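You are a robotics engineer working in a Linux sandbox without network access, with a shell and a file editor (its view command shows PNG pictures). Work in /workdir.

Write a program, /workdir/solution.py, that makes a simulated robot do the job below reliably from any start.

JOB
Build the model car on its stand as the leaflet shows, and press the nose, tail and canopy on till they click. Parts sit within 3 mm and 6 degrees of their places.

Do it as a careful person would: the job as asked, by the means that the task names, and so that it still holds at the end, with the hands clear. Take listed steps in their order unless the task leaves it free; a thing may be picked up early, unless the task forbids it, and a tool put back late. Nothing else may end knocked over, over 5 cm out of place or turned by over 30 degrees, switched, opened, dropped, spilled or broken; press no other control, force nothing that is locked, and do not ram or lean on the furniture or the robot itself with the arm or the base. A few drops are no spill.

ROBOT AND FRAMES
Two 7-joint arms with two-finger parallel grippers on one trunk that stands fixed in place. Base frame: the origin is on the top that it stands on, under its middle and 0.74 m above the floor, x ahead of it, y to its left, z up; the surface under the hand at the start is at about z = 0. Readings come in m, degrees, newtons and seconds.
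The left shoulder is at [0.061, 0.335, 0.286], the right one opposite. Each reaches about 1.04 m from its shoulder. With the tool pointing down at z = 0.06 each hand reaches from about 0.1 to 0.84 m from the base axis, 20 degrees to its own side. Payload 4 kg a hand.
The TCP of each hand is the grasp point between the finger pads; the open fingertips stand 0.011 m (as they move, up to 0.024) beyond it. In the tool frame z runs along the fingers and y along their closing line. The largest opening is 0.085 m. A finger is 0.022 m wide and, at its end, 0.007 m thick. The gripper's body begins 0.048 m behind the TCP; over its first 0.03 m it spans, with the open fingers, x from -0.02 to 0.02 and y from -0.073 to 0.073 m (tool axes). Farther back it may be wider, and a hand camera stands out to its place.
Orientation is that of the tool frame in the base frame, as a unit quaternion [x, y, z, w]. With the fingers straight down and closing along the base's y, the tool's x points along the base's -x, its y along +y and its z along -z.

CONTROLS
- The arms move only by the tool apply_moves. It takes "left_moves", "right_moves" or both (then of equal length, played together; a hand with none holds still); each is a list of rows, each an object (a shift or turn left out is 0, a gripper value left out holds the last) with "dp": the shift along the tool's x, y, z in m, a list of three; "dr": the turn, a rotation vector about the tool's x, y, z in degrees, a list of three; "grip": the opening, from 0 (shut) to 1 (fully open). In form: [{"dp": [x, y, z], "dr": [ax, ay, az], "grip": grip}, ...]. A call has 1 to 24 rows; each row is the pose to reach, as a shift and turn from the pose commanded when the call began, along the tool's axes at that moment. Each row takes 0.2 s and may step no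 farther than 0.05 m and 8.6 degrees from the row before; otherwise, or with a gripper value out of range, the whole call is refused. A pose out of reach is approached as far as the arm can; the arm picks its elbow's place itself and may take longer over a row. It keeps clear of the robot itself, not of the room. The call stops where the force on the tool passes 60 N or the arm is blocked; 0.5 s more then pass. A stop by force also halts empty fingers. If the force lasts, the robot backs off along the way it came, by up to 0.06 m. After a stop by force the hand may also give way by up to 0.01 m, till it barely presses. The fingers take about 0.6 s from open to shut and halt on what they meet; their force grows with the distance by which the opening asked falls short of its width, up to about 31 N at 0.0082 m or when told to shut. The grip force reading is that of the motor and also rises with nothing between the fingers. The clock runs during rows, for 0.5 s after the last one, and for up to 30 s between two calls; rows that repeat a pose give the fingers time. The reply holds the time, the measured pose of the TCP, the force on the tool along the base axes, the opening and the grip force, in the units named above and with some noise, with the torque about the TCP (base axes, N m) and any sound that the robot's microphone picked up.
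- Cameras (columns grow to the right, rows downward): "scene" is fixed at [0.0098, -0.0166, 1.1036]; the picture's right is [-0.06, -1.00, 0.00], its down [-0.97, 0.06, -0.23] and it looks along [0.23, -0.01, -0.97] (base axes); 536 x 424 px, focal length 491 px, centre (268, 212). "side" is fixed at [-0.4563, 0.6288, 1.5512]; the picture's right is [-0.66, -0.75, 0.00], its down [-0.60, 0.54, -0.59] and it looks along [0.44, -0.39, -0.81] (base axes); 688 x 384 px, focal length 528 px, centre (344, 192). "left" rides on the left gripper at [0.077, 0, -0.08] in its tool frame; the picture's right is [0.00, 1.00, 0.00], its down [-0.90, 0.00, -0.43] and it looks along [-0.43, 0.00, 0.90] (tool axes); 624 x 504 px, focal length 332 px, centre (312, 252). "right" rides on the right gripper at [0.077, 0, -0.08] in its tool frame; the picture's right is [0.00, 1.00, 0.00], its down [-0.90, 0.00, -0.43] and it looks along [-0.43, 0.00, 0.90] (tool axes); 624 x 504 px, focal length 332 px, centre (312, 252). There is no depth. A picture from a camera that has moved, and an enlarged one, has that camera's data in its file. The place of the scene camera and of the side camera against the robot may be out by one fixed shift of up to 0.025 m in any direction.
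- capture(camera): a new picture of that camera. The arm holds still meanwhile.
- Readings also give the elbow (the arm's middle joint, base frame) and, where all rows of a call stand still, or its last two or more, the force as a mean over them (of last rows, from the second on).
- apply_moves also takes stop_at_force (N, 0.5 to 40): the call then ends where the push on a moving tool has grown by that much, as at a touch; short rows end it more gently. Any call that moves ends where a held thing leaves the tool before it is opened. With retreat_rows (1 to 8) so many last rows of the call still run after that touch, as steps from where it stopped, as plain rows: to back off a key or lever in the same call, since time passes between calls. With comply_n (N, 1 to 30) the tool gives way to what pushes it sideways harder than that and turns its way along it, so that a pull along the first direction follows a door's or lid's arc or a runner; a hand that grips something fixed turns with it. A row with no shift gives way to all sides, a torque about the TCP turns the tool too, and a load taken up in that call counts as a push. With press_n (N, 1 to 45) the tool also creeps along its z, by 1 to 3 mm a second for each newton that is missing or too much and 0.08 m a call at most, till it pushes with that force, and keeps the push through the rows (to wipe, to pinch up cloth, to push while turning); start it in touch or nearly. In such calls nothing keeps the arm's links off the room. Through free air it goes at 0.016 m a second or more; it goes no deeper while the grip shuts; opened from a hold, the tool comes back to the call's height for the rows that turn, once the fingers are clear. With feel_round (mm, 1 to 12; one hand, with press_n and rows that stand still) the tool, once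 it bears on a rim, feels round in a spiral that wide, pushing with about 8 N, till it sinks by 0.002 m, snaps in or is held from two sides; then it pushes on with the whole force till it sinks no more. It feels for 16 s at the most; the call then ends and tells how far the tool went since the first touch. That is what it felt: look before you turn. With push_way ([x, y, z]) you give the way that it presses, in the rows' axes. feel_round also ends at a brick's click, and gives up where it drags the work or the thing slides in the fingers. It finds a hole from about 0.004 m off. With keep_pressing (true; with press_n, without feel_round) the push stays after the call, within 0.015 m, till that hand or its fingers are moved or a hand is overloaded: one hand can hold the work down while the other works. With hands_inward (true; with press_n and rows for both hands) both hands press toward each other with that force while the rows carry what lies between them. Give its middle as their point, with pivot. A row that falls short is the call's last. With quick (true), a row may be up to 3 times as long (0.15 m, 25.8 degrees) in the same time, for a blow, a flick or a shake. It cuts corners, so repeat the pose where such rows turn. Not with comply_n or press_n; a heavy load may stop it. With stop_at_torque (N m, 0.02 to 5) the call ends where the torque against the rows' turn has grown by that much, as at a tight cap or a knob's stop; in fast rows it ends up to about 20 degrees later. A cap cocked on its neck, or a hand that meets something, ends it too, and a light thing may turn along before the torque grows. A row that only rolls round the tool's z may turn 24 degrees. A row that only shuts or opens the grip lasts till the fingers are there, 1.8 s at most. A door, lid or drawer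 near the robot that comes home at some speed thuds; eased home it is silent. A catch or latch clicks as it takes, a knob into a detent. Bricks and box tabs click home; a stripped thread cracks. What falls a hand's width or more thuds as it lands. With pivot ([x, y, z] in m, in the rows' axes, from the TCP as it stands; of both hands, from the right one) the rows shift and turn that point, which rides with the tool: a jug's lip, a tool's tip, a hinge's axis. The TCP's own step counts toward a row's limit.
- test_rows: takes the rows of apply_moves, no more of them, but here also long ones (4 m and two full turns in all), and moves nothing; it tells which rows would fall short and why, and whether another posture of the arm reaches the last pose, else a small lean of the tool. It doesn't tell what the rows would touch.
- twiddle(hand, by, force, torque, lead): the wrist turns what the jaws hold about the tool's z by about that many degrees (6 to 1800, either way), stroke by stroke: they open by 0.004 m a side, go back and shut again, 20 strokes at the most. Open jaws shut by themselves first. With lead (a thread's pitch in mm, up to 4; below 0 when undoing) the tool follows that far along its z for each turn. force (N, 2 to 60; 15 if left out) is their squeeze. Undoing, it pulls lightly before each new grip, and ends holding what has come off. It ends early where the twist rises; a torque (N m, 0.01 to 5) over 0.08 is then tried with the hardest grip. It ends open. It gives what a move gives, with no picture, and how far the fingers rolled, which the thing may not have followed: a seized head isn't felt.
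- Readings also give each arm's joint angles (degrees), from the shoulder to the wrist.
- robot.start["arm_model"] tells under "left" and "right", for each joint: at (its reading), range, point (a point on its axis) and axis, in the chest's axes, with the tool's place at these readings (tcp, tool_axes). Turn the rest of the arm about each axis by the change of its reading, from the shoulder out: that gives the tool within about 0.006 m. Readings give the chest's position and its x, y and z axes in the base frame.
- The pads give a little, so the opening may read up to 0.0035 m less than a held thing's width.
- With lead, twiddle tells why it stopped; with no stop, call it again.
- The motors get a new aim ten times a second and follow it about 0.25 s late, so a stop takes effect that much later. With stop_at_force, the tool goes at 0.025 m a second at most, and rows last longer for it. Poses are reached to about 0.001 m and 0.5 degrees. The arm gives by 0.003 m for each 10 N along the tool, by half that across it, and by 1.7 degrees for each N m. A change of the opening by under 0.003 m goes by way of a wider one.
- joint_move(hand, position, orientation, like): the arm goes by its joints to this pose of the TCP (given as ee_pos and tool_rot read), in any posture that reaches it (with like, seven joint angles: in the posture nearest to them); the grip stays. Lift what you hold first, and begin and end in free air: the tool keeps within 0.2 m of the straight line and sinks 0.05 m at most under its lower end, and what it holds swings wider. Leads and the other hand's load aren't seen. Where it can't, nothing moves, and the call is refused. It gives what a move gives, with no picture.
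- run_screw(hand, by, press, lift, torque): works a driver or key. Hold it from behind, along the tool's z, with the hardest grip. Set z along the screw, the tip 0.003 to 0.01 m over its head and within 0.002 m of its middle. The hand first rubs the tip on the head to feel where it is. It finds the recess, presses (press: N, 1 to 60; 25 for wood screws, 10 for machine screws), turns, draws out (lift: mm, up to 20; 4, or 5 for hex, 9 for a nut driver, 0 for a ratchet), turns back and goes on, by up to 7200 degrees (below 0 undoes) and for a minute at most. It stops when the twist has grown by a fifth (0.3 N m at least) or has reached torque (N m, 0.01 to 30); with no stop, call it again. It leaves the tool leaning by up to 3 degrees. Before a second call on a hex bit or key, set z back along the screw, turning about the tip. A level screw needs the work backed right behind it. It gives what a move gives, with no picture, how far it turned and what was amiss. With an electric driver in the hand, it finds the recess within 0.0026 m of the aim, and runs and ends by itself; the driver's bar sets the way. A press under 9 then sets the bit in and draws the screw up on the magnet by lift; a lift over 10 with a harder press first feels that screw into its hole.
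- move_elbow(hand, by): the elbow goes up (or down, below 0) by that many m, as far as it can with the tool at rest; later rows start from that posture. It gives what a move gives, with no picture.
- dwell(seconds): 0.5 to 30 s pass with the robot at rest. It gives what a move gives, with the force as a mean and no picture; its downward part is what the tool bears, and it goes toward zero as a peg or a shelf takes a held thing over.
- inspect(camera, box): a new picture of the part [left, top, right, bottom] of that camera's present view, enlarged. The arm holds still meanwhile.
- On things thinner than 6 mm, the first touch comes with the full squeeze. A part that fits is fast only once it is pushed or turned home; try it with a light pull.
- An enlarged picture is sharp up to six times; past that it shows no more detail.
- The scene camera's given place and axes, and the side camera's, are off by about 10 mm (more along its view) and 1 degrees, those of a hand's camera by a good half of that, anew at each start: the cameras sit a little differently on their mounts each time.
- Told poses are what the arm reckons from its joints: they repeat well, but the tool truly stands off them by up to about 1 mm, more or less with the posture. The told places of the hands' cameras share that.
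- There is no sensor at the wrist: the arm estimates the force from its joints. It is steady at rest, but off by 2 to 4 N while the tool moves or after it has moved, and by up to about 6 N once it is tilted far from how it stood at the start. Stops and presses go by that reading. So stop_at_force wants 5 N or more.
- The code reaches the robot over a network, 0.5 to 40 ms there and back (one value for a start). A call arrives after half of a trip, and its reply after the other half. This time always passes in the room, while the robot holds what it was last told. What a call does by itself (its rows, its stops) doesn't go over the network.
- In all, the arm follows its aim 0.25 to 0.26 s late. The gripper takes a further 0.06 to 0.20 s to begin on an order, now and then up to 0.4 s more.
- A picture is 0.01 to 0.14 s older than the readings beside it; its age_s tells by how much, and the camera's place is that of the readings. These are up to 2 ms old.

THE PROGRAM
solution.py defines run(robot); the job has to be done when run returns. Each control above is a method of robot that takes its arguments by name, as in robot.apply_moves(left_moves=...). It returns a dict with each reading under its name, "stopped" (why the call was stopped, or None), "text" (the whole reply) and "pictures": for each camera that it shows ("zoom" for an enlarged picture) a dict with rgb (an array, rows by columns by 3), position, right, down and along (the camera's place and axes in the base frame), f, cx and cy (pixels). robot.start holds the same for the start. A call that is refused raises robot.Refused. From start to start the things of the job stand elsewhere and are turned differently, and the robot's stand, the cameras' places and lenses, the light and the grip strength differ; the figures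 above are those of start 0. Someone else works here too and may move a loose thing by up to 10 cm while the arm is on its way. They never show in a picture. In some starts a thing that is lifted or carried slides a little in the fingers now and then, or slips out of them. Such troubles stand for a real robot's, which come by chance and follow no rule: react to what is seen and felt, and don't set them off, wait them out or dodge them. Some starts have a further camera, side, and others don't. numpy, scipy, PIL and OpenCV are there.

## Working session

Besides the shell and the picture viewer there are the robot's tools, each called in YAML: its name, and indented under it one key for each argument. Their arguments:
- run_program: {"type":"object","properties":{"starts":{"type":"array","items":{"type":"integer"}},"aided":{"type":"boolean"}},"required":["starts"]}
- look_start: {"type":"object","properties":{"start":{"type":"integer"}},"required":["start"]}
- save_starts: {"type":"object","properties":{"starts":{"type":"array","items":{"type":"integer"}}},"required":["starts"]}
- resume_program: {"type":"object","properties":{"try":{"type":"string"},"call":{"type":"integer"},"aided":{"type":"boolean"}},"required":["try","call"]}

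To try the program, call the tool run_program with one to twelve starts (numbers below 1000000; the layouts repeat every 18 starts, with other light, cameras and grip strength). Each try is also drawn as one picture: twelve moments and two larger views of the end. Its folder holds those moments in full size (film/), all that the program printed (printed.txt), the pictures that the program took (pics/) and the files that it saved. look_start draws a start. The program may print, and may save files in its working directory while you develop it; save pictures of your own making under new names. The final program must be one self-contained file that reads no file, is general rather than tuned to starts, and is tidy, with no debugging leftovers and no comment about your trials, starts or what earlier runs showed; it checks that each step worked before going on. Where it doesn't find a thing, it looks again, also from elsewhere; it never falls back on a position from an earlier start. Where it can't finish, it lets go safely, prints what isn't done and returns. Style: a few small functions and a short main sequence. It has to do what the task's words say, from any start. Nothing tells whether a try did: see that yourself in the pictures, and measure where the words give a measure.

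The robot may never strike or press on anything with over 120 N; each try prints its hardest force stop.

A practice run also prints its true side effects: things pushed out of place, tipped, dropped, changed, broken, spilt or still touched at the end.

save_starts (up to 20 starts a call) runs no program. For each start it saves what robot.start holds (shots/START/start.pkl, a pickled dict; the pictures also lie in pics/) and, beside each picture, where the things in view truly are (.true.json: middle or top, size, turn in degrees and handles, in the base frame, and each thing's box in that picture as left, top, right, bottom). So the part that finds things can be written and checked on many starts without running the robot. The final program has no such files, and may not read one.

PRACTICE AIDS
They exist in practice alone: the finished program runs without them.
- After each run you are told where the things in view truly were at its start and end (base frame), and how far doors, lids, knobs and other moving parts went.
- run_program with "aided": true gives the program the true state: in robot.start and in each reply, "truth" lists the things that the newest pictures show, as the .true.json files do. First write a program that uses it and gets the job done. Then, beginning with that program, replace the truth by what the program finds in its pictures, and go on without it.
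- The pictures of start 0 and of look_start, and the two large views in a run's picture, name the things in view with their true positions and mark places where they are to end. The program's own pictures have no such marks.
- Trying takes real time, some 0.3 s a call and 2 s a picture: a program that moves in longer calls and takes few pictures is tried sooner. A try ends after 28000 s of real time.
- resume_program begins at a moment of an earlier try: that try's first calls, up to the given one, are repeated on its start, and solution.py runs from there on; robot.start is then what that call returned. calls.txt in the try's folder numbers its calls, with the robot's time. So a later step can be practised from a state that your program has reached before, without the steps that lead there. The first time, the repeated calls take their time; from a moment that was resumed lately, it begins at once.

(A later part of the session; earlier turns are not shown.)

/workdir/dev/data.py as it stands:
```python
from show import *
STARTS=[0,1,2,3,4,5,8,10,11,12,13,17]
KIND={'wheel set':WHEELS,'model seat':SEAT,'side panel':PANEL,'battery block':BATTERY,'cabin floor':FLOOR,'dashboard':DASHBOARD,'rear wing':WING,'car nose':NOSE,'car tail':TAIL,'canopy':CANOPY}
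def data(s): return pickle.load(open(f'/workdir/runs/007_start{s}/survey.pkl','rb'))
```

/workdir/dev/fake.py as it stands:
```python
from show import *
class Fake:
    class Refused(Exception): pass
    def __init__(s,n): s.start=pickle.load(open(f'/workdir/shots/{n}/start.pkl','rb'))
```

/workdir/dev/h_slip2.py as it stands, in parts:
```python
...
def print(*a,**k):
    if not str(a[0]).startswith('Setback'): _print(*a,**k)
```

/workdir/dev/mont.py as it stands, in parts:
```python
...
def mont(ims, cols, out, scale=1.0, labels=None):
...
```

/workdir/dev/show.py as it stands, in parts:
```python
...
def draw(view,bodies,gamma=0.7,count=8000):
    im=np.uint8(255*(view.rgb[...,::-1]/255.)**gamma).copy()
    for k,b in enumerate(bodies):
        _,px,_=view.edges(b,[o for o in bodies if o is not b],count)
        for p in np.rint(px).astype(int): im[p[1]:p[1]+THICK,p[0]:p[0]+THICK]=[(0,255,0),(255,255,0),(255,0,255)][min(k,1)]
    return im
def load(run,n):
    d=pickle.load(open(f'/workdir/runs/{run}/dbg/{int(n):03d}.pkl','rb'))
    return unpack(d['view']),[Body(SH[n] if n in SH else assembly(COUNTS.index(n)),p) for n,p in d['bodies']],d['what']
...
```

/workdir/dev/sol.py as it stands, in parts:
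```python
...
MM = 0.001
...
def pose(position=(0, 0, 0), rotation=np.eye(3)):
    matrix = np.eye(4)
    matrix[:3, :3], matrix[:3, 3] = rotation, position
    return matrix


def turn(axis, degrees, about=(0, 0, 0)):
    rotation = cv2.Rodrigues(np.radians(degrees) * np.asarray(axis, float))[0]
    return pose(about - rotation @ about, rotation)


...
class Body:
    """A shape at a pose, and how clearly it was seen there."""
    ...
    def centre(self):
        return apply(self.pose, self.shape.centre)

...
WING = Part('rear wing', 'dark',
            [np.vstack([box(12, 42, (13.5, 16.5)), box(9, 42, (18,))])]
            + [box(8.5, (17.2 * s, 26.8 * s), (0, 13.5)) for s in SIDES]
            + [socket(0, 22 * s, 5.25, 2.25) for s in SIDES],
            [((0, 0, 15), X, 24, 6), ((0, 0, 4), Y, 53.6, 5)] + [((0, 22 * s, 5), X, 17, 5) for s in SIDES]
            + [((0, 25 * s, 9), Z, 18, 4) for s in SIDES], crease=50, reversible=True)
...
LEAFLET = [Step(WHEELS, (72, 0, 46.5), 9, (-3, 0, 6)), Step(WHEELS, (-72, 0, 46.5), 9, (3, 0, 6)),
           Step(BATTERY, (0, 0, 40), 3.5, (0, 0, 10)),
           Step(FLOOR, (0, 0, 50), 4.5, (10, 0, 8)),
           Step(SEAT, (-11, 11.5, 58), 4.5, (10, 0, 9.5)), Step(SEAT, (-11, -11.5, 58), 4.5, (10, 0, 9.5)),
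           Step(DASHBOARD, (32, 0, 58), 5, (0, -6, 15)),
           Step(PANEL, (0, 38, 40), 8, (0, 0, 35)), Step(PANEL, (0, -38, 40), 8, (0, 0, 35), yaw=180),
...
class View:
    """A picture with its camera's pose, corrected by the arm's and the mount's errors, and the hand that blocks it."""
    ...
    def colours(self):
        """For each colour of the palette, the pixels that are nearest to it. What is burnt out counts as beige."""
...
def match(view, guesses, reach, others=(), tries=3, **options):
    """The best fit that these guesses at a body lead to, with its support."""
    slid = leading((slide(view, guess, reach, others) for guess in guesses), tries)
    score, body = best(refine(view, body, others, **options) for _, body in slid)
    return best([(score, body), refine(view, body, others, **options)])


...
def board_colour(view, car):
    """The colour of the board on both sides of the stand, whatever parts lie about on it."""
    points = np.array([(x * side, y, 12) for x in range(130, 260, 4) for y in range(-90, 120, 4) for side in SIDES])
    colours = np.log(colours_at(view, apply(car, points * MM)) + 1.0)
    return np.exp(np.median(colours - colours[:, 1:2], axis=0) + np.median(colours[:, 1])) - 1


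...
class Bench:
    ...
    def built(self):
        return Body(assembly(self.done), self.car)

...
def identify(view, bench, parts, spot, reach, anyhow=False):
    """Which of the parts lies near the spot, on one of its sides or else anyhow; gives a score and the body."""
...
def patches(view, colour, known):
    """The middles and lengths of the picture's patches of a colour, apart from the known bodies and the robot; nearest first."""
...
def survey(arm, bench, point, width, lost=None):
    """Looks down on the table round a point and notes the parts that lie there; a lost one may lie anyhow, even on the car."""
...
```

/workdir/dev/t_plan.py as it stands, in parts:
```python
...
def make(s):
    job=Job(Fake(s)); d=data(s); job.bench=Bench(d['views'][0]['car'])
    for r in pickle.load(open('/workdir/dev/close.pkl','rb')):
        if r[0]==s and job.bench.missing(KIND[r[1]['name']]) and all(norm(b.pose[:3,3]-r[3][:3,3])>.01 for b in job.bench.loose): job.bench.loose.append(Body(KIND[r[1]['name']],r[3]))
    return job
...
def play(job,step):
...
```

```bash
cd /workdir && cat > dev/t_124.py <<'E'
from t_plan import *
job=make(16%18 if False else 0)
B=job.bench; B.loose=[]; B.done=12
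B.car=B.board=pose((0.305,0.006,0))@turn(Z,-90)
for dz in (0,-2,-4,2,4):
  for dx in (0,2,-2):
    b=Body(WING,B.car@pose((-0.064+dx*MM,0.007,0.093+dz*MM))@turn(Y,180))
    B.loose=[b]
    t=time.time()
    print(dz,dx,b.centre.round(3),play(job,LEAFLET[12]),round(time.time()-t))
E
cd dev && OMP_NUM_THREADS=1 python3 t_124.py
```

```text
0 0 [0.312 0.07  0.084] rear :HANDr180/3>45/1 down1 l0/1 h0 2
0 2 [0.312 0.068 0.084] rear :HANDr180/3>45/1 down1 l0/1 h0 1
0 -2 [0.312 0.072 0.084] rear :HANDr180/3>45/1 down1 l0/1 h0 1
-2 0 [0.312 0.07  0.082] rear :HANDr180/3>45/1 down1 l0/1 h0 1
-2 2 [0.312 0.068 0.082] rear :HANDr180/3>45/1 down1 l0/1 h0 1
-2 -2 [0.312 0.072 0.082] rear :HANDr180/3>45/1 down1 l0/1 h0 1
-4 0 [0.312 0.07  0.08 ] rear :HANDr180/3>45/1 down1 l0/1 h0 1
-4 2 [0.312 0.068 0.08 ] rear :HANDr180/3>45/1 down1 l0/1 h0 1
-4 -2 [0.312 0.072 0.08 ] rear :HANDr180/3>45/1 down1 l0/1 h0 1
2 0 [0.312 0.07  0.086] rear :HANDr180/3>45/1 down1 l0/1 h0 1
2 2 [0.312 0.068 0.086] rear :HANDr180/3>45/1 down1 l0/1 h0 1
2 -2 [0.312 0.072 0.086] rear :HANDr180/3>45/1 down1 l0/1 h0 1
4 0 [0.312 0.07  0.088] rear :HANDr180/3>45/1 down1 l0/1 h0 1
4 2 [0.312 0.068 0.088] rear :HANDr180/3>45/1 down1 l0/1 h0 1
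4 -2 [0.312 0.072 0.088] rear :HANDr180/3>45/1 down1 l0/1 h0 1
```

```bash
cd /workdir && sed -n 110,200p src/3_vision.py && cat dev/pic.py dev/show.py && cat runs/036_start124/pics/580_left.json runs/036_start124/pics/581_zoom.json
```

```text
        """At each pixel, the edge's direction at twice its angle; of length near 1 where the edge is clear."""
        if round(blur) not in self.fields:
            right, down = self.gradients(blur)
            field = np.dstack([(right ** 2 - down ** 2).sum(2), 2 * (right * down).sum(2)])
            self.fields[round(blur)] = field / (norm(field, axis=2, keepdims=True) + 25)
        return self.fields[round(blur)]


def slide(view, body, reach, others=(), count=200, colour=None):
    """Shifts a body sideways, by up to reach, to where its edges (and colour) match best; gives a score and the body."""
    _, pixels, normals = view.edges(body, others, count)
    if len(pixels) < 10:
        return 0, body
    scale = view.scale(body.centre)
    step = max(1.3 * MM * scale, 1)
    steps = round(reach * scale / step)
    shifts = np.float32(np.mgrid[-steps:steps + 1, -steps:steps + 1].T.reshape(-1, 2) * step)

    def sample(image, places):
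        return cv2.remap(image, *(np.add.outer(shifts[:, k], np.float32(places[:, k])) for k in (0, 1)), cv2.INTER_NEAREST)

    field, (u, v) = sample(view.edge_field(0.8 * step), pixels), np.float32(normals).T
    scores = np.maximum(field[..., 0] * (u * u - v * v) + field[..., 1] * (2 * u * v), 0).mean(1)
    if colour:
        cloud = body.shape.coloured.cloud
        scores *= 0.3 + sample(view.colours[colour].view(np.uint8), view.project(apply(body.pose, cloud[::len(cloud) // 40]))).mean(1)
    moved_to = view.on_level(view.project(body.centre) + shifts[scores.argmax()], body.centre[2])
    return scores.max(), body.moved(pose(moved_to - body.centre))


def fit(view, body, reaches, others, slack, count):
    """The body, moved so that its edges lie on the picture's.

    The edges are sought within each of the reaches (mm) in turn; slack gives the shifts (m) and
    turns (rad) by which its pose may be expected to be wrong.
    """
    scale, total, stiffness = view.scale(body.centre), np.zeros(6), np.power(slack, -2.0)
    for reach in np.maximum(np.multiply(reaches, MM * scale), 2):
        points, pixels, normals = view.edges(body, others, count)
        if len(points) < 10:
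            break
        offsets, strengths = view.nearest_edges(pixels, normals, reach)
        inward = -((pixels - view.middle) * normals).sum(1, keepdims=True) / view.f
        pull = np.hstack([normals, inward]) @ view.pose[:3, :3].T * view.f / ((points - view.eye) @ view.pose[:3, 2:3])
        jacobian = np.hstack([pull, np.cross(points - body.centre, pull)])
        trust, step = np.clip((strengths - 1.5) / 3, 0, 1) / reach ** 2, np.zeros(6)
        for tolerance in (0.6, 0.4, 0.25):
            weighted = jacobian.T * trust / (1 + ((offsets - jacobian @ step) / (tolerance * reach)) ** 2) ** 2
            step = np.linalg.solve(weighted @ jacobian + np.diag(stiffness), weighted @ offsets - stiffness * total)
        total += step
        body = body.moved(twist(step, body.centre))
    return body


def support(view, body, others, count, within=0.2 * MM):
    """The share of a body's visible edges that the picture shows right there."""
    _, pixels, normals = view.edges(body, others, count)
    if len(pixels) < 30:
        return 0
    tolerance = max(within * view.scale(body.centre), 0.8)
    offsets, strengths = view.nearest_edges(pixels, normals, 2.5 * tolerance)
    return np.mean((np.abs(offsets) < tolerance) * np.clip(strengths - 1.2, 0, 1))


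def refine(view, body, others=(), reaches=(4, 3, 2, 1.3, 0.8, 0.5), slack=FREE, count=400):
    """Fits one body; gives its support and the body."""
    fitted = fit(view, body, reaches, others, slack, count)
    if body.shape is WHEELS:
        fitted.pose = fitted.pose @ turn(Y, rotation_vector(inv(fitted.pose) @ body.pose)[1])
    return support(view, fitted, others, count * 3 // 2), fitted


def leading(scored, count):
    return sorted(scored, key=lambda entry: -entry[0])[:count]


def best(scored):
    return (leading(scored, 1) or [(0, None)])[0]


def match(view, guesses, reach, others=(), tries=3, **options):
    """The best fit that these guesses at a body lead to, with its support."""
    slid = leading((slide(view, guess, reach, others) for guess in guesses), tries)
    score, body = best(refine(view, body, others, **options) for _, body in slid)
    return best([(score, body), refine(view, body, others, **options)])
import sys,glob
sys.path.insert(0,'/workdir/dev')
from mont import mont
def pic(run,call):
    L=[l.split() for l in open(f'/workdir/runs/{run}/calls.txt')]
    cs=[int(l[0]) for l in L if l[3] in('capture','inspect')]
    fs=[f for f in sorted(glob.glob(f'/workdir/runs/{run}/pics/*.png')) if '/000_' not in f]
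    k=max(i for i,c in enumerate(cs) if c<=call); return fs[k],cs[k]
if __name__=='__main__':
    ps=[(a.split(':')[0],*pic(a.split(':')[0],int(a.split(':')[1]))) for a in sys.argv[3:]]
    mont([p[1] for p in ps],int(sys.argv[1]),'/workdir/v/a.png',float(sys.argv[2]),[f'{p[0][4:]} {p[2]}' for p in ps])
import sys,pickle,glob,os
sys.path.insert(0,'/workdir/dev')
from sol import *
import sol
from mont import mont
np.set_printoptions(precision=3, suppress=True, linewidth=170)
THICK=int(os.environ.get("TH",1))
SH={p.name:p for p in (WHEELS,BATTERY,FLOOR,SEAT,DASHBOARD,PANEL,NOSE,TAIL,CANOPY,WING)}; SH['chassis']=CHASSIS; SH['stand']=STAND
COUNTS=list(np.cumsum([1+len(CHASSIS.hulls)]+[len(s.part.hulls) for s in LEAFLET]))
sol.log=lambda *a,**k:None
def unpack(d):
    T=d['told']
    pic=dict(right=T[:3,0],down=T[:3,1],along=T[:3,2],position=T[:3,3],rgb=cv2.imdecode(d['png'],1),f=d['f'],cx=d['middle'][0]+.5,cy=d['middle'][1]+.5)
    return View(pic,(0,0,0),inv(T)@d['pose'],[hand_at(p,o*MM) for p,o in d['hands']],d.get('board'))
def draw(view,bodies,gamma=0.7,count=8000):
    im=np.uint8(255*(view.rgb[...,::-1]/255.)**gamma).copy()
    for k,b in enumerate(bodies):
        _,px,_=view.edges(b,[o for o in bodies if o is not b],count)
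        for p in np.rint(px).astype(int): im[p[1]:p[1]+THICK,p[0]:p[0]+THICK]=[(0,255,0),(255,255,0),(255,0,255)][min(k,1)]
    return im
def load(run,n):
    d=pickle.load(open(f'/workdir/runs/{run}/dbg/{int(n):03d}.pkl','rb'))
    return unpack(d['view']),[Body(SH[n] if n in SH else assembly(COUNTS.index(n)),p) for n,p in d['bodies']],d['what']
if __name__=='__main__':
    run,cols,scale=sys.argv[1],int(sys.argv[2]),float(sys.argv[3])
    ims,labels=[],[]
    for n in sys.argv[4:]:
        r=run
        if ':' in n: r,n=n.split(':')
        raw=n.endswith('r'); n=n.rstrip('r')
        v,b,w=load(r,n); ims.append(draw(v,[] if raw else b)); labels.append(f'{n} {w}')
    mont(ims,cols,'/workdir/v/a.png',scale,labels)
{"position": [0.3647, 0.1, 0.4531], "right": [-0.0018, -0.9999, 0.0108], "down": [-0.9715, 0.0044, 0.2369], "along": [-0.2369, -0.0101, -0.9714], "f": 332.5, "cx": 312.0, "cy": 252.0, "age_s": 0.049}{"position": [0.3647, 0.1, 0.4531], "right": [-0.0018, -0.9999, 0.0108], "down": [-0.9715, 0.0044, 0.2369], "along": [-0.2369, -0.0101, -0.9714], "f": 748.1, "cx": 231.0, "cy": 369.0, "age_s": 0.022}
```

```bash
cd /workdir && cat > dev/t_124.py <<'E'
from t_plan import *
import json
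from PIL import Image
def picture(f):
    d=json.load(open(f+'.json')); d['rgb']=np.array(Image.open(f+'.png').convert('RGB')); return d
job=make(0)
B=job.bench; B.loose=[]; B.done=12
B.car=B.board=pose((0.305,0.006,0))@turn(Z,-90)
R='/workdir/runs/036_start124/pics/'
wide=View(picture(R+'580_left')); col=board_colour(wide,B.car)
zoom=View(picture(R+'581_zoom'),board_colour=col)
s,c=match(zoom,[B.built],0.02,count=3000)
print(s,c.centre-B.built.centre)
mount=inv(zoom.told)@B.car@inv(c.pose)@zoom.told
wide=View(picture(R+'580_left'),mount=mount,board_colour=col); zoom=View(picture(R+'581_zoom'),mount=mount,board_colour=col)
alike=[Body(step.part.coloured, B.car @ step.place) for step in LEAFLET[:B.done] if step.part.colour == 'dark']
ims=[]
for known,lost in ((alike,True),([B.built],False)):
  for spot,size in patches(wide,'dark',known):
    if norm(spot[:2]-B.car[:2,3])>0.2: continue
    t=time.time()
    s,b=identify(zoom,B,[WING],spot,0.008+(0.3 if lost else .15)*size,anyhow=lost)
    print(lost,spot,size,s,b.centre,b.pose[2,:3],time.time()-t)
    ims.append(draw(zoom,[b]))
ims.append(np.dstack([np.uint8(zoom.colours['dark'])*255]*3))
mont(ims,2,'/workdir/v/a.png',1,[str(i) for i in range(len(ims))])
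E
cd dev && OMP_NUM_THREADS=1 python3 t_124.py
```

```text
0.6705981465880371 [-0.001  0.002 -0.005]
True [0.329 0.046 0.025] 0.254601298409605 0.6578964331681487 [0.311 0.068 0.037] [ 0. -0.  1.] 33.24016284942627
True [ 0.298 -0.057  0.025] 0.054080590151060155 0.5150652268381802 [ 0.313 -0.019  0.106] [0.363 0.682 0.635] 4.9740636348724365
```

View /workdir/v/a.png

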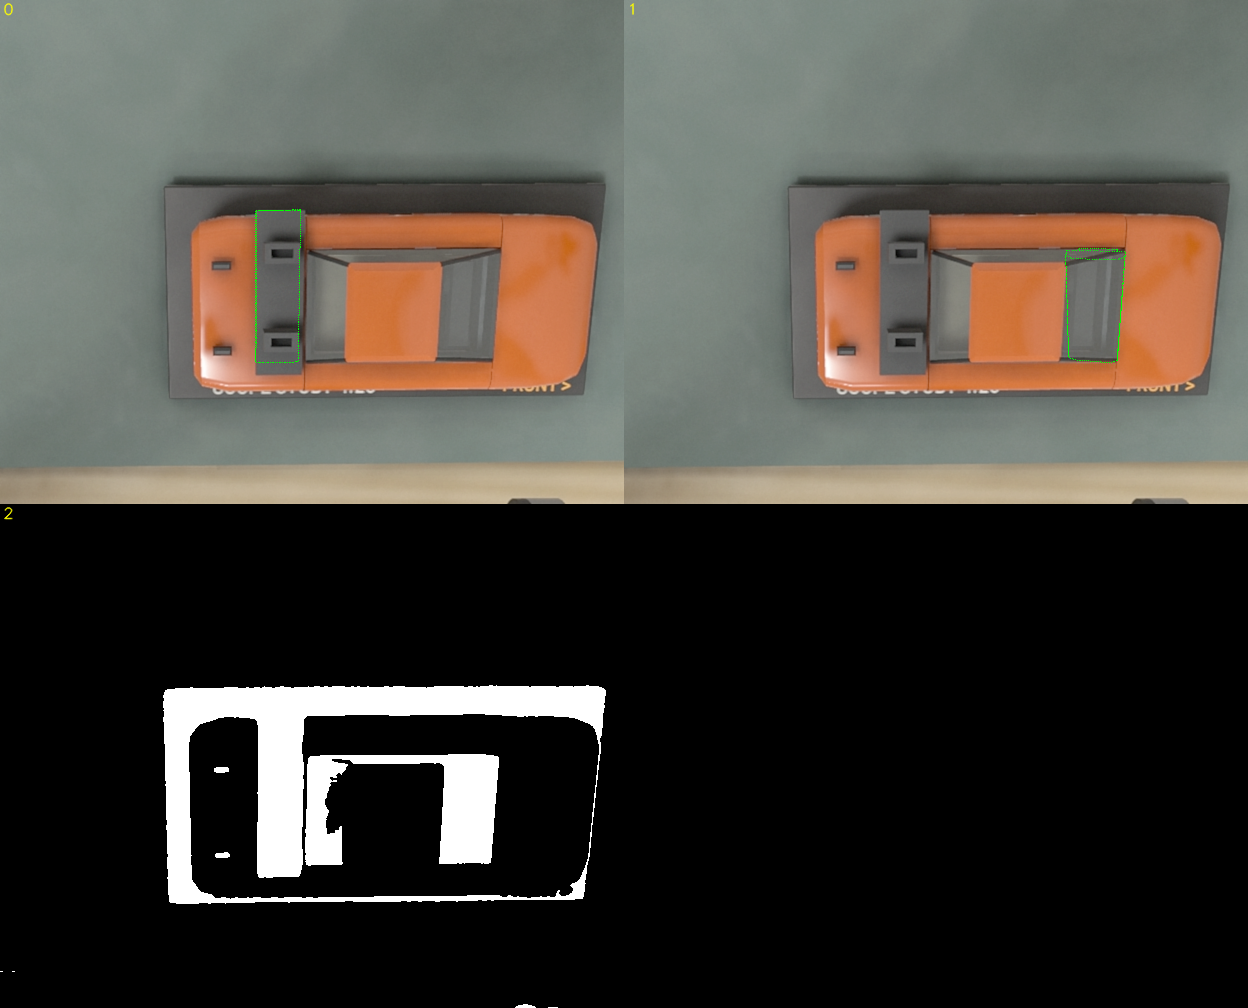

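```bash
cd /workdir && cat dev/h_log.py dev/h_slip.py dev/h_slip2.py dev/h_drop.py build.sh final.sh dev/sol.py; ls dev; ls runs | sed 's/_start.*//' | uniq -c | tr '\n' ' '; df -h . | tail -1
```

```text
import pickle as _pk, time as _tm, os as _os
np.set_printoptions(precision=3, suppress=True, linewidth=170)
_N=[0]; _T0=_tm.time(); _OUT=open('log.txt','w',buffering=1); _os.makedirs('dbg',exist_ok=True)
def pack(view):
    return dict(told=view.told,pose=view.pose,f=view.f,middle=view.middle,png=cv2.imencode('.png',view.rgb)[1],board=view.board_colour,hands=[(b.pose,round(2000*b.shape.hulls[0].points[:,1].min())) for b in view.blockers])
def log(*a,view=None,bodies=(),others=()):
    tag=''
    if view is not None:
        _N[0]+=1; tag='[%03d]'%_N[0]
        _pk.dump(dict(view=pack(view),bodies=[(getattr(b.shape,'name','chassis' if b.shape is CHASSIS else len(b.shape.hulls)),b.pose) for b in bodies if b is not None],what=a[0]),open('dbg/%03d.pkl'%_N[0],'wb'))
    print('%5.0f'%(_tm.time()-_T0),tag,*[round(float(x),3) if isinstance(x,(float,np.floating)) else x for x in a],file=_OUT)
_START = int(_os.getcwd().rsplit('start', 1)[1]); _RNG = np.random.default_rng(_START + 1000 * int(_os.getcwd().rsplit('/', 1)[1][:3])); _LEFT = [0]
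_carry = Job.carry_out
def carry(self, step):
    _LEFT[0] = 2
    _carry(self, step)
Job.carry_out = carry
_follow = Arm.follow
def follow(self, path, opening=None, **options):
    hits = np.flatnonzero(_RNG.random(len(path)) < (0.022 if self.held and self.held.shape is WHEELS else 0.011))
    if self.held and opening is None and _LEFT[0] and len(hits):
        _LEFT[0] -= 1
        _follow(self, path[:hits[0] + 1], None, **options)
        name, self.held = self.held.shape.name, None
        _follow(self, [self.aim] * 2, self.held_width + 0.005)
        log('DROP', name, self.tool[:3, 3])
        raise Slip(f'the {name} slipped out of the fingers')
    return _follow(self, path, opening, **options)
Arm.follow = follow
_START = int(_os.getcwd().rsplit('start', 1)[1]); _RNG = np.random.default_rng(_START + 1000 * int(_os.getcwd().rsplit('/', 1)[1][:3])); _LEFT = [0]; _IN=[0]
_carry = Job.carry_out
def carry(self, step):
    _LEFT[0] = 1
    _carry(self, step)
Job.carry_out = carry
_insert = Job.insert
def insert(self,*a):
    _IN[0]=1
    try: return _insert(self,*a)
    finally: _IN[0]=0
Job.insert=insert
_follow = Arm.follow
def follow(self, path, opening=None, **options):
    hits = np.flatnonzero(_RNG.random(len(path)) < 0.07)
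    if self.held and opening is None and _LEFT[0] and _IN[0] and len(hits):
        _LEFT[0] -= 1
        _follow(self, path[:hits[0] + 1], None, **options)
        name, self.held = self.held.shape.name, None
        _follow(self, [self.aim] * 2, self.held_width + 0.005)
        log('DROP', name, self.tool[:3, 3])
        raise Slip(f'the {name} slipped out of the fingers')
    return _follow(self, path, opening, **options)
Arm.follow = follow
_print=print
def print(*a,**k):
    if not str(a[0]).startswith('Setback'): _print(*a,**k)
_START = int(_os.getcwd().rsplit('start', 1)[1]); _RNG = np.random.default_rng(_START)
_carry = Job.carry_out
def carry(self, step):
    self.shove = self.drop = None
    if _START % 4 == 0:
        if _RNG.random() < 0.6:
            self.shove = pose(_RNG.uniform(0.008, 0.1) * unit(_RNG.normal(size=3) * (0.5, 1, 0))) @ turn(Z, _RNG.uniform(-15, 15) * _RNG.integers(2), self.bench.car[:3, 3])
    elif _RNG.random() < 0.15 + 0.04 * self.bench.done:
        self.drop = pose(_RNG.choice([0, 0.02, 0.06]) * _RNG.uniform(-1, 1, 3) * (1, 1, 0))
    _carry(self, step)
Job.carry_out = carry
_mount = Job.mount
def mount(self, arm, step):
    if self.shove is not None and plan_mount(self.bench, arm, step):
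        log('SHOVE', (self.shove @ self.bench.car - self.bench.car)[:3, 3] / MM, rotation_vector(self.shove))
        self.bench.car, self.shove = self.shove @ self.bench.car, None
    return _mount(self, arm, step)
Job.mount = mount
_insert = Job.insert
def insert(self, arm, step, place, height):
    if self.drop is not None:
        drop, self.drop = self.drop, None
        arm.glide([drop @ arm.aim])
        arm.held = None
        arm.follow([arm.aim] * 2, arm.held_width + 0.01)
        log('DROP', step.part.name, drop[:3, 3] / MM)
        raise Setback('let fall')
    return _insert(self, arm, step, place, height)
Job.insert = insert
ATTEMPTS = 9
#!/bin/bash
cd /workdir
python3 - "$@" <<'PY'
import sys,glob
parts=[open(f).read().strip('\n') for f in sorted(glob.glob('src/*.py'))+sys.argv[1:]]
open('solution.py','w').write('\n\n\n'.join(parts)+'\n')
open('dev/sol.py','w').write('\n\n\n'.join(parts[:len(parts)-len(sys.argv[1:])])+'\n')
PY
python3 -m py_compile solution.py
#!/bin/bash
# builds the clean solution.py (no log lines)
cd /workdir; ./build.sh
grep -vE '^\s*(if .*: )?log\(' dev/sol.py > solution.py
python3 -m py_compile solution.py; grep -nE '(^|[^.a-z_])log\(' solution.py; wc -l solution.py
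python3 - <<'PY'
import ast,collections
src=open('/workdir/solution.py').read(); t=ast.parse(src)
used=collections.Counter([n.id for n in ast.walk(t) if isinstance(n,ast.Name) and isinstance(n.ctx,ast.Load)]+[n.attr for n in ast.walk(t) if isinstance(n,ast.Attribute) and isinstance(n.ctx,ast.Load)])
for n in ast.walk(t):
    if isinstance(n,(ast.FunctionDef,ast.ClassDef)) and not used[n.name] and n.name not in('run','__init__'): print('unused def',n.name)
    if isinstance(n,ast.alias) and not used[n.asname or n.name]: print('unused import',n.name)
    if isinstance(n,ast.Attribute) and isinstance(n.ctx,ast.Store) and not used[n.attr]: print('unused attr',n.attr)
    if isinstance(n,ast.FunctionDef):
        ld={m.id for m in ast.walk(n) if isinstance(m,ast.Name) and isinstance(m.ctx,ast.Load)}
        st={m.id for m in ast.walk(n) if isinstance(m,ast.Name) and isinstance(m.ctx,ast.Store)}|{a.arg for a in n.args.args}
        for x in st-ld-{'_','self'}: print('unused local',n.name,x)
        if '_' in ld: print('reads _',n.name)
for n in t.body:
    if isinstance(n,ast.Assign):
        for m in ast.walk(n):
            if isinstance(m,ast.Name) and isinstance(m.ctx,ast.Store) and not used[m.id]: print('unused global',m.id)
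print('longest line',max(map(len,src.splitlines())))
PY
"""Builds the model car on its stand, in the order of the leaflet.

Each part has a small solid model whose edges are fitted to the hand cameras' pictures: to find
it, to see how it sits in the fingers, and to check it on the car. Poses are 4 x 4 matrices in m.
The car's frame lies on the table under the stand's middle, x to the car's front and z up.
"""
from bisect import bisect_left
from contextlib import suppress
from dataclasses import dataclass, replace
from functools import cache, cached_property
from itertools import cycle, islice, product

import cv2
import numpy as np
from numpy.linalg import inv, norm
from scipy.optimize import least_squares
from scipy.spatial import ConvexHull, KDTree
from scipy.spatial.transform import Rotation

MM = 0.001
X, Y, Z = np.eye(3)
SIDES = (1, -1)


class Setback(Exception):
    """A step did not work; it may be tried again after a new look. The weight tells how much to shun the same way."""
    weight = 1


class OutOfReach(Setback):
    """The arm could not make a move, though nothing stopped it."""
    weight = 3


class Slip(Setback):
    """A part has fallen out of the fingers."""


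# ---------------------------------------------------------------- geometry

def pose(position=(0, 0, 0), rotation=np.eye(3)):
    matrix = np.eye(4)
    matrix[:3, :3], matrix[:3, 3] = rotation, position
    return matrix


def turn(axis, degrees, about=(0, 0, 0)):
    rotation = cv2.Rodrigues(np.radians(degrees) * np.asarray(axis, float))[0]
    return pose(about - rotation @ about, rotation)


def twist(vector, about=(0, 0, 0)):
    """The motion given as a shift and a rotation vector."""
    return pose(vector[:3]) @ turn(vector[3:], np.degrees(1), about)


def frame(position, z, x):
    """The pose with this z axis whose x axis is nearest to the given one."""
    z = unit(z)
    y = unit(np.cross(z, x))
    return pose(position, np.column_stack([np.cross(y, z), y, z]))


def unit(vectors):
    return vectors / (norm(vectors, axis=-1, keepdims=True) + 1e-12)


def apply(matrix, points):
    return points @ matrix[:3, :3].T + matrix[:3, 3]


def rotation_vector(matrix):
    return Rotation.from_matrix(matrix[..., :3, :3]).as_rotvec(degrees=True)


def angle_between(first, second):
    return norm(rotation_vector(inv(first) @ second), axis=-1)


def between(start, end, share):
    step = inv(start) @ end
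    return start @ pose(step[:3, 3] * share) @ turn(rotation_vector(step), share)


class Shape:
    """A union of convex pieces, each given by its corners in mm."""

    def __init__(self, pieces, crease=24):
        self.hulls = [ConvexHull(np.asarray(piece) * MM) for piece in pieces]
        self.corners = np.vstack([hull.points[hull.vertices] for hull in self.hulls])
        self.centre, self.half = (self.corners.min(0) + self.corners.max(0)) / 2, np.ptp(self.corners, axis=0) / 2
        self.radius = norm(self.corners - self.centre, axis=1).max()
        planes = [np.unique(hull.equations.round(6), axis=0) for hull in self.hulls]
        self.planes = np.vstack(planes).astype(np.float32)
        self.firsts = np.cumsum([0] + [len(p) for p in planes[:-1]])
        self.crease = np.cos(np.radians(crease))

    def heights(self, points):
        return points.astype(np.float32) @ self.planes[:, :3].T + self.planes[:, 3]

    def distance(self, points):
        """Roughly how far the points lie outside (below 0: inside)."""
        return np.maximum.reduceat(self.heights(points), self.firsts, 1).min(1)

    def hides(self, points, eye, grow=-0.03 * MM):
        """Which points' lines of sight to the eye pass through the shape."""
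        near, far = self.heights(points) - np.float32(grow), self.heights(eye) - np.float32(grow)
        crossing, entering = near / (near - far + np.float32(1e-12)), near > far
        enter = np.maximum.reduceat(np.where(entering, crossing, 0), self.firsts, 1)
        leave = np.minimum.reduceat(np.where(entering, 1, crossing), self.firsts, 1)
        return (enter < leave).any(1)

    @cached_property
    def ridges(self):
        """Points along all edges, less the seams between pieces; their directions, and their faces' normals."""
        found = []
        for hull in self.hulls:
            for (face, k), other in np.ndenumerate(hull.neighbors):
                (start, end), (a, b) = hull.points[np.delete(hull.simplices[face], k)], hull.equations[[face, other], :3]
                if other > face and a @ b < 0.99995:
                    points = np.linspace(start, end, 2 * int(norm(end - start) / MM) + 3)[1::2]
                    found += [(point, unit(end - start), a, b) for point in points]
        points, _, a, b = ridges = np.swapaxes(found, 0, 1)
        above, *beside = (self.distance(points + way * 0.1 * MM) < 0 for way in (a + b, 3 * a - b, 3 * b - a))
        return ridges[:, above | ~np.any(beside, axis=0)]

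    def outline(self, eye, count):
        """Up to that many points, and their directions, along the contours and creases that the eye sees."""
        points, ways, a, b = self.ridges
        first, second = ((eye - points) * self.ridges[2:]).sum(2) > 0
        shown = np.flatnonzero((first != second) | first & ((a * b).sum(1) < self.crease))
        shown = shown[np.linspace(0, len(shown) - 1, min(count, len(shown))).astype(int)]
        shown = shown[~self.hides(points[shown], eye)]
        return points[shown], ways[shown]

    @cached_property
    def cloud(self):
        """Points all over the surface, a few mm apart."""
        points = [self.corners]
        for triangle in np.vstack([hull.points[hull.simplices] for hull in self.hulls]):
            steps = int(np.ptp(triangle, axis=0).max() / (1.5 * MM)) + 1
            a, b = np.triu_indices(steps + 1)
            points.append(np.column_stack([a, b - a, steps - b]) @ triangle / steps)
        points = np.vstack(points)
        return points[np.unique(np.rint(points / (2.5 * MM)), axis=0, return_index=True)[1]]

    @cached_property
    def rests(self):
        """The directions in the shape that can point up while it lies still."""
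        faces = ConvexHull(self.corners).equations
        weight = np.average([hull.points.mean(0) for hull in self.hulls], 0, [hull.volume for hull in self.hulls])
        found = []
        for up in -faces[np.argsort(-faces[:, :3] @ weight - faces[:, 3]), :3]:
            leaned = unit(up + 0.2 * np.array(list(product((0, 1, -1), repeat=3))))
            heights = ((weight - self.corners) @ leaned.T).max(0)
            if heights[0] < heights.min() + 0.03 * MM and all(up @ other < 0.97 for other in found):
                found.append(up)
        return found


@dataclass(eq=False)
class Body:
    """A shape at a pose, and how clearly it was seen there."""
    shape: Shape
    pose: np.ndarray
    score: float = 1

    @property
    def centre(self):
        return apply(self.pose, self.shape.centre)

    @property
    def corners(self):
        return apply(self.pose, self.shape.corners)

    @property
    def cloud(self):
        return apply(self.pose, self.shape.cloud)

    def moved(self, motion):
        return replace(self, pose=motion @ self.pose)

    def reversed(self, axis):
        """The part turned half round on one of its own axes, with its core staying in place."""
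        return replace(self, pose=self.pose @ turn(axis, 180, self.shape.core.centre))

    def clearance(self, points, most=0.01):
        """How far the nearest of the points lies outside, up to that much."""
        local = self.pose[:3, :3].T @ points.T - (self.pose[:3, 3] @ self.pose[:3, :3])[:, None]
        near = (abs(local - self.shape.centre[:, None]) < self.shape.half[:, None] + most).all(0)
        return self.shape.distance(local[:, near].T).min(initial=most)

    def hides(self, points, eye, grow):
        rays = unit(points - eye)
        hidden = norm(np.cross(rays, self.centre - eye), axis=1) < self.shape.radius + grow
        if hidden.any():
            back = inv(self.pose)
            hidden[hidden] = self.shape.hides(apply(back, points[hidden]), apply(back, eye), grow)
        return hidden


# ---------------------------------------------------------------- the kit and the hand, in mm

def box(xs, ys, zs):
    """A box's corners; a single number stands for that much to either side."""
    return np.array(list(product(*[(-s, s) if np.isscalar(s) else s for s in (xs, ys, zs)])), float)


def block(x, y, half_x, half_y, bottom, top, bevel=1.6):
    """A box with bevelled upper edges."""
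    return np.vstack([box(half_x, half_y, (bottom, top - bevel)),
                      box(half_x - bevel, half_y - bevel, (top,))]) + (x, y, 0)


def socket(x, y, half_x, half_y):
    """The mouth of a hole in a part's underside, as a thin plate."""
    return box(half_x, half_y, (-0.1, 1)) + (x, y, 0)


def both_sides(points):
    return np.vstack([points, np.multiply(points, (1, -1, 1))])


def lathe(profile, facets=24):
< truncated lines 344-1543 >
...st, body), strain in zip(options, strains)]

    def holding_cost(body):
        return room.holding_cost(pose(MM * Z) @ body.pose @ arm.grasp.tool, arm.held_width)

    def leads_on(body):
        picks = Picks(bench, arms, [body])
        return picks.to_mount(LEAFLET[bench.done]) if body.pose[2, 2] > 0.9 else picks.to_stand_up() or picks.to_hand_over()

    roomy = (body for cost, body in sorted(options, key=lambda entry: entry[0]) if cost + holding_cost(body) < np.inf)
    chosen = list(islice(filter(leads_on, islice(roomy, 0, 90, 3)), 1))
    chosen = chosen or cheapest(options, lambda body: min(holding_cost(body), 200), 500)
    if not chosen:
        raise Setback(f'there is nowhere to set the {part.name} down')
    return chosen[0]


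# ---------------------------------------------------------------- the job

ATTEMPTS = 20
NUDGES = MM * np.array([0 * X, 0 * X, X, -X, 0 * X, 0.7 * Y, -0.7 * Y])


class Job:
    """The two arms at the bench."""

    def __init__(self, robot):
        self.bench, self.sounds = Bench(np.eye(4)), []
        self.arms = [Arm(robot, name, self.sounds) for name in ('left', 'right')]
        self.working, self.lost_at, self.checks_due, self.nudges = self.arms[0], None, 0, cycle(NUDGES)

    def park(self, arm):
        place = downward((0.35, self.bench.board[1, 3] + 0.53 * arm.side, 0.25), 0)
        if not np.allclose(arm.aim, place, atol=0.03):
            arm.travel(place)

    def use(self, arm):
        """Gets the other arm out of this one's way."""
        self.park(self.arms[arm.side > 0])
        self.working = arm
        return arm

    def persist(self, action, *arguments):
        """Tries an action till it reports success, getting the hands free after each setback."""
        reason = 'no grasp led to its place'
        for _ in range(ATTEMPTS):
            try:
                if action(*arguments):
                    return
            except Setback as setback:
                log('SETBACK', setback)
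                print(f'Setback: {setback}.')
                reason, self.lost_at = setback, self.working.tool[:3, 3]
                self.working.troubles += [self.working.goal] * setback.weight
                self.get_clear()
        raise Setback(reason)

    def get_clear(self):
        """Draws each hand back from whatever it is near."""
        for arm in self.arms:
            if arm.tool[2, 3] < 0.22:
                with suppress(Setback):
                    arm.glide([pose(0.05 * Z) @ arm.tool if arm.held else arm.tool @ BACK_OFF], pace=0.3)

    def get_ready(self, arm):
        """Calibrates an arm's camera, brings the second arm into line with the first, and looks over the arm's side."""
        arm.camera_offset = np.zeros(3)
        car = calibrate(self.use(arm))
        if self.arms[arm.side > 0].board_colour is None:
            self.bench, arm.wall = Bench(car), car[1, 3] - TO_WALL
        elif norm(offset := (self.bench.car - car)[:3, 3]) < 5 * MM:
            arm.camera_offset = offset
            arm.shift_readings(offset)
        else:
            self.bench.car = car
        for aside in (0.13, 0.4):
            survey(arm, self.bench, self.bench.board[:3, 3] + (0.02, aside * arm.side, 0), 0.19)
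        return True

    def find(self, part):
        """The loose parts of this kind. If one is missing, looks for it where it was lost, and then all round."""
        bench, middle = self.bench, self.bench.board[:3, 3]
        stretches = [middle + (ahead, aside * side, 0) for ahead, aside, side in product((0.06, -0.02), (0.25, 0.05, 0.45), SIDES)]
        looks = [(point, 0.3, None) for point in stretches] + [(point, 0.15, part) for point in stretches[:6]]
        if self.lost_at is not None:
            near = np.clip(self.lost_at, middle - (0, 0.45, 0), middle + (0.06, 0.45, 0))
            looks = [(near, 0.25, None), (near, 0.15, part)] + looks
        for point, width, lost in looks:
            if not bench.missing(part, LIKELY if lost or self.lost_at is None else SURE):
                break
            survey(self.use(self.arms[int(point[1] < middle[1])]), bench, point, width, lost)
        found = [body for body in bench.loose if body.shape is part]
        if not found:
            bench.loose, self.checks_due = [], 1
            raise Setback(f'no {part.name} is to be seen')
        in_the_way = [body for body in found if bench.ground(body.corners).max() > 0.02
                      and not any(bench.in_place(body, later) for later in LEAFLET[bench.done + 1:])]
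        return in_the_way or found

    def fetch(self, step):
        """Picks the step's part up, turning it over from hand to hand if need be; gives the arm that holds it."""
        bodies = self.find(step.part)
        picks = Picks(self.bench, self.arms, bodies)
        plan = (picks.to_mount(step) or picks.to_stand_up() or picks.to_hand_over() or picks.to_shift()
                or Picks(self.bench, self.arms, bodies, askew=True).to_shift())
        if not plan:
            self.bench.loose = [body for body in self.bench.loose if body.shape is not step.part and body.score > SURE]
            if any(self.bench.in_place(body, step) for body in bodies):
                self.checks_due = 1
            else:
                self.drag(bodies[0])
            for arm in self.arms:
                arm.troubles.clear()
            raise Setback(f'the {step.part.name} cannot be gripped where it lies')
        arm, body, grasp, *second = plan
        log('PLAN', step.part.name, arm.name, grasp.cost, grasp.width, grasp.tool[:3, 2], len(second), arm.reply['time_s'])
        self.use(arm).travel(body.pose @ grasp.tool @ BACK_OFF, FULLY_OPEN)
        body = see_loose(arm, self.bench, body)
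        self.bench.loose.remove(body)
        arm.take(body, grasp)
        arm.glide([pose(0.05 * Z) @ arm.aim], pace=0.4)
        see_held(arm)
        return self.hand_over(arm, *second) if second else arm

    def drag(self, body):
        """Draws a part to where there is more room, under the shut fingertips."""
        if plan := plan_drag(self.bench, self.arms, body):
            arm, touch, shift = plan
            log('DRAG', arm.name, body.shape.name, body.centre, shift, touch[:3, 2])
            self.use(arm).touch(touch)
            arm.follow([pose(share * shift) @ arm.aim for share in np.linspace(0, 1, 16)], press_n=7)
            log('  dragged', (arm.tool - touch)[:3, 3] / MM, arm.reading('force'))
            arm.lift_off()

    def hand_over(self, giver, grasp):
        """Passes the held part to the other arm, and gives that arm."""
        taker = self.arms[giver.side > 0]
        giver.travel(plan_meeting(self.bench, giver, taker, giver.grasp, grasp)[1])
        taker.travel(giver.tool @ giver.held.pose @ grasp.tool @ pose(-0.1 * Z), grasp.width + SPREAD)
        see_held(giver)
        body, gap = giver.held.moved(giver.tool), gap_between_hands(giver.grasp, grasp)
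        if gap < 0.5 * MM or angle_between(taker.aim, body.pose @ grasp.tool) > 30:
            raise Setback('the hands would meet')
        taker.take(body, grasp)
        self.working = taker
        giver.let_go(giver.held_width + SPREAD)
        giver.glide([giver.aim @ pose(-0.03 * Z)])
        see_held(self.use(taker))
        return taker

    def set_down(self, arm):
        """Puts the held part on a free spot."""
        with suppress(Setback):
            see_held(arm)
        body = plan_set_down(self.bench, self.arms, self.use(arm))
        log('SET DOWN', body.centre, body.pose[2, :3])
        arm.travel(pose(0.045 * Z) @ body.pose @ arm.grasp.tool)
        with suppress(Setback):
            see_held(arm)
        goal = body.pose @ arm.grasp.tool
        if arm.creep(pose(0.008 * Z) @ goal, 7, speed=0.025) < 3 * MM:
            arm.creep(pose(-0.5 * MM * Z) @ goal, 7)
        self.bench.loose.append(arm.held.moved(arm.tool))
        arm.let_go(arm.held_width + SPREAD)

    def line_up(self, arm, place, trust):
        """Looks at the held part and at the car; gives the tool's pose that seats the part, if that is right below."""
        see_held(arm, trust)
        goal = see_car(arm, self.bench, arm.held.moved(arm.tool)) @ place @ arm.grasp.tool
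        return goal if norm((goal - arm.tool)[:2, 3]) < 5 * MM and angle_between(goal, arm.tool) < 6 else None

    def insert(self, arm, step, place, height):
        """Lowers the held part from over its place, the last bit by feel; tells whether it went in."""
        entry, outward = (step.guided + 7) * MM * Z, 1.5 * MM * unit(self.bench.car[:3, :2] @ step.position[:2])
        if (goal := self.line_up(arm, place, 0.02)) is None:
            return False
        arm.glide([raised(pose(outward) @ goal, arm.aim[2, 3])])
        if arm.creep(pose(entry + outward) @ goal, 8, speed=0.025) > 2 * MM or (goal := self.line_up(arm, place, 0.15)) is None:
            return False
        goal = pose(goal[:3, :3] @ next(self.nudges) * (1, 1, 0)) @ goal
        arm.glide([pose(entry) @ goal])
        self.sounds.clear()
        arm.creep(pose(height * Z) @ goal, 8)
        log('  lowered', height / MM, (arm.tool - goal)[:3, 3] / MM, arm.reading('force'))
        return (arm.tool - goal)[2, 3] < max(height + MM, step.guided * MM)

    def mount(self, arm, step):
        """Carries the held part to its place, puts it in and lets go; tells whether this grasp allowed that."""
        for _ in range(4):
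            if not (plan := plan_mount(self.bench, arm, step)):
                return False
            place, height = plan
            over = pose((arm.skyline - Body(step.part, place).corners[:, 2].min()) * Z)
            arm.travel(over @ self.bench.car @ place @ arm.grasp.tool)
            if self.insert(arm, step, place, height):
                self.checks_due = 2
                arm.let_go(arm.held_width + RELEASE)
                return True
            arm.glide([raised(arm.aim, arm.goal[2, 3])], pace=0.3)
        raise Setback(f'the {step.part.name} does not go into its place')

    def clicked(self):
        return any(word in sound for sound in self.sounds for word in ('snap', 'click'))

    def press(self, step):
        """Presses the part with the shut fingers, harder and harder if it is to click; gives how high it then stands."""
        touch = downward(apply(self.bench.car @ step.place, np.multiply(step.top, MM)) + fingertip(0) * Z, 0)
        arm = self.use(min(self.arms, key=lambda arm: arm.strain(touch)[0] + 3 * (arm is not self.working)))
        arm.touch(touch)
        for force in (8, 12, 17, 24, 32) if step.clicks else (8,):
            if step.clicks and self.clicked():
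                break
            arm.follow([arm.aim] * 6, press_n=force)
            arm.aim = arm.tool
            log('  press', force, (arm.tool - touch)[:3, 3] / MM, arm.reading('force'), self.sounds)
        proud = (arm.tool - touch)[2, 3]
        arm.lift_off()
        arm.glide([touch @ BACK_OFF], pace=0.3)
        return proud

    def attempt(self, step):
        """One try at a step of the leaflet; tells whether its part now sits in its place."""
        for arm in self.arms:
            if arm.held:
                self.set_down(arm)
        place = (self.bench.car @ step.place)[:3, 3]
        if self.checks_due:
            self.working.travel(downward(place + 0.11 * Z, 0))
            return self.make_sure(step)
        try:
            return self.mount(self.fetch(step), step) and self.make_sure(step)
        except Slip:
            self.checks_due = int(norm(self.working.tool[:2, 3] - place[:2]) < 0.04)
            raise

    def make_sure(self, step):
        """Looks at the part that was put on, and presses it home if it is to click or may not be fully down."""
        down, seen = see_mounted(self.working, self.bench, step)
        if down and self.bench.in_place(seen, step, 1.1 * MM, 3) and not step.clicks:
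            return True
        if self.bench.in_place(seen, step):
            proud = self.press(step)
            _, seen = see_mounted(self.working, self.bench, step)
            log('  pressed', proud / MM, self.sounds)
            if -5 * MM < proud < 2 * MM and self.bench.in_place(seen, step, 2.6 * MM, 7) and (self.clicked() or not step.clicks):
                return True
        self.checks_due -= 1
        self.bench.loose += [seen] if seen and not self.checks_due else []
        raise Setback(f'the {step.part.name} does not sit in its place')

    def carry_out(self, step):
        for arm in self.arms:
            arm.skyline, arm.troubles = self.bench.built.corners[:, 2].max() + 0.015, []
        self.persist(self.attempt, step)
        self.bench.done += 1
        self.sounds.clear()
        self.lost_at, self.checks_due, self.nudges = None, 0, cycle(NUDGES)

    def leave(self):
        """Sets down what is still held and takes both hands away from the car."""
        for arm in sorted(self.arms, key=lambda arm: arm is not self.working):
            if arm.held:
                self.set_down(arm)
            self.park(arm)
        return True

    def empty_hands(self):
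        """Lowers what is still held onto whatever lies below it, and lets go."""
        for arm in self.arms:
            if arm.held:
                with suppress(Setback):
                    arm.creep(pose(-arm.held.moved(arm.tool).corners[:, 2].min() * Z) @ arm.aim, 7, speed=0.025)
                    arm.let_go(arm.held_width + SPREAD)


def run(robot):
    job = Job(robot)
    try:
        for arm in reversed(job.arms):
            job.persist(job.get_ready, arm)
        for step in LEAFLET:
            job.carry_out(step)
        print('The car is built.')
    except Setback as setback:
        print(f"Stopped: {setback}. Not mounted: {', '.join(step.part.name for step in LEAFLET[job.bench.done:])}.")
    with suppress(Setback):
        job.persist(job.leave)
    job.empty_hands()
base.py
brief.sh
calls.py
close.pkl
col.pkl
data.py
e1.py
e2.py
e3.py
ed.py
edge.py
ev.sh
events.sh
fake.py
final_030.py
final_036.py
fit_ch.py
fit_p.py
g.sh
h_drag.py
h_drop.py
h_elbow.py
h_empty.py
h_exp.py
h_log.py
h_slip.py
h_slip2.py
h_survey.py
h_try.py
h_tyre.py
he.pkl
kin.py
meas.py
mont.py
parts.py
peek.py
pic.py
plans.sh
s_close.py
s_lab.py
show.py
sol.py
sol_old.py
t_124.py
t_72.py
t_car.py
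t_carfit.py
t_carfit2.py
t_carre.py
t_carstat.py
t_chock.py
t_close.py
t_col.py
t_find.py
t_grid.py
t_held2.py
t_held3.py
t_heldre.py
t_heldstat.py
t_mc.py
t_mstat.py
t_over.py
t_pal.py
t_partoff.py
t_plan.py
t_stand.py
t_twins.py
t_x.py
tune.py
      1 002       1 003       2 004       2 005       2 006      12 007       2 008       1 009       2 010       1 011       2 012       4 013       6 014       7 015       6 016       6 018      12 019       2 020      12 021       4 022       8 023       1 024       1 025       1 026      12 027      12 028       8 029      12 030       1 031       1 032       6 033       4 034       2 035      12 036 /dev/vda        252G   21G   61G  25% /
```

```bash
cd /workdir
for r in runs/02[2-9]_* runs/03[1-5]_*; do n=$(grep -c "survey.* [a-z ]*[a-z]$" $r/printed.txt); m=$(ls $r/dbg 2>/dev/null | wc -l); echo -n "$r:$n/$m "; done; echo; grep -n "survey\|found\|DROP\|SETBACK" runs/034_start*/printed.txt | grep -v None | cut -c1-170 | sed -n 1,5p
```

```text
runs/022_start22:0/102 runs/022_start28:0/97 runs/022_start63:0/247 runs/022_start8:0/233 runs/023_start1:0/196 runs/023_start2:0/244 runs/023_start28:0/194 runs/023_start3:0/189 runs/023_start5:0/183 runs/023_start6:0/213 runs/023_start7:0/216 runs/023_start9:0/194 runs/024_start5:0/0 runs/025_start5:0/0 runs/026_start5:0/0 runs/027_start72:0/140 runs/027_start73:0/157 runs/027_start74:0/165 runs/027_start76:0/152 runs/027_start77:0/154 runs/027_start80:0/357 runs/027_start82:0/164 runs/027_start83:0/158 runs/027_start85:0/161 runs/027_start86:0/145 runs/027_start88:0/150 runs/027_start89:0/160 runs/028_start100:0/171 runs/028_start101:0/181 runs/028_start75:0/168 runs/028_start78:0/164 runs/028_start79:0/148 runs/028_start81:0/148 runs/028_start84:0/162 runs/028_start87:0/147 runs/028_start90:0/158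 runs/028_start91:0/146 runs/028_start92:0/183 runs/028_start98:0/92 runs/029_start12:0/307 runs/029_start14:0/315 runs/029_start15:0/277 runs/029_start16:0/571 runs/029_start2:0/191 runs/029_start4:0/202 runs/029_start8:0/347 runs/029_start9:0/225 runs/031_start105:0/0 runs/032_start4:0/0 runs/033_start1:0/202 runs/033_start12:0/259 runs/033_start15:0/232 runs/033_start2:0/172 runs/033_start3:0/231 runs/033_start9:0/316 runs/034_start1:0/219 runs/034_start16:0/151 runs/034_start6:0/219 runs/034_start7:0/147 runs/035_start1:0/46 runs/035_start13:0/46 
```

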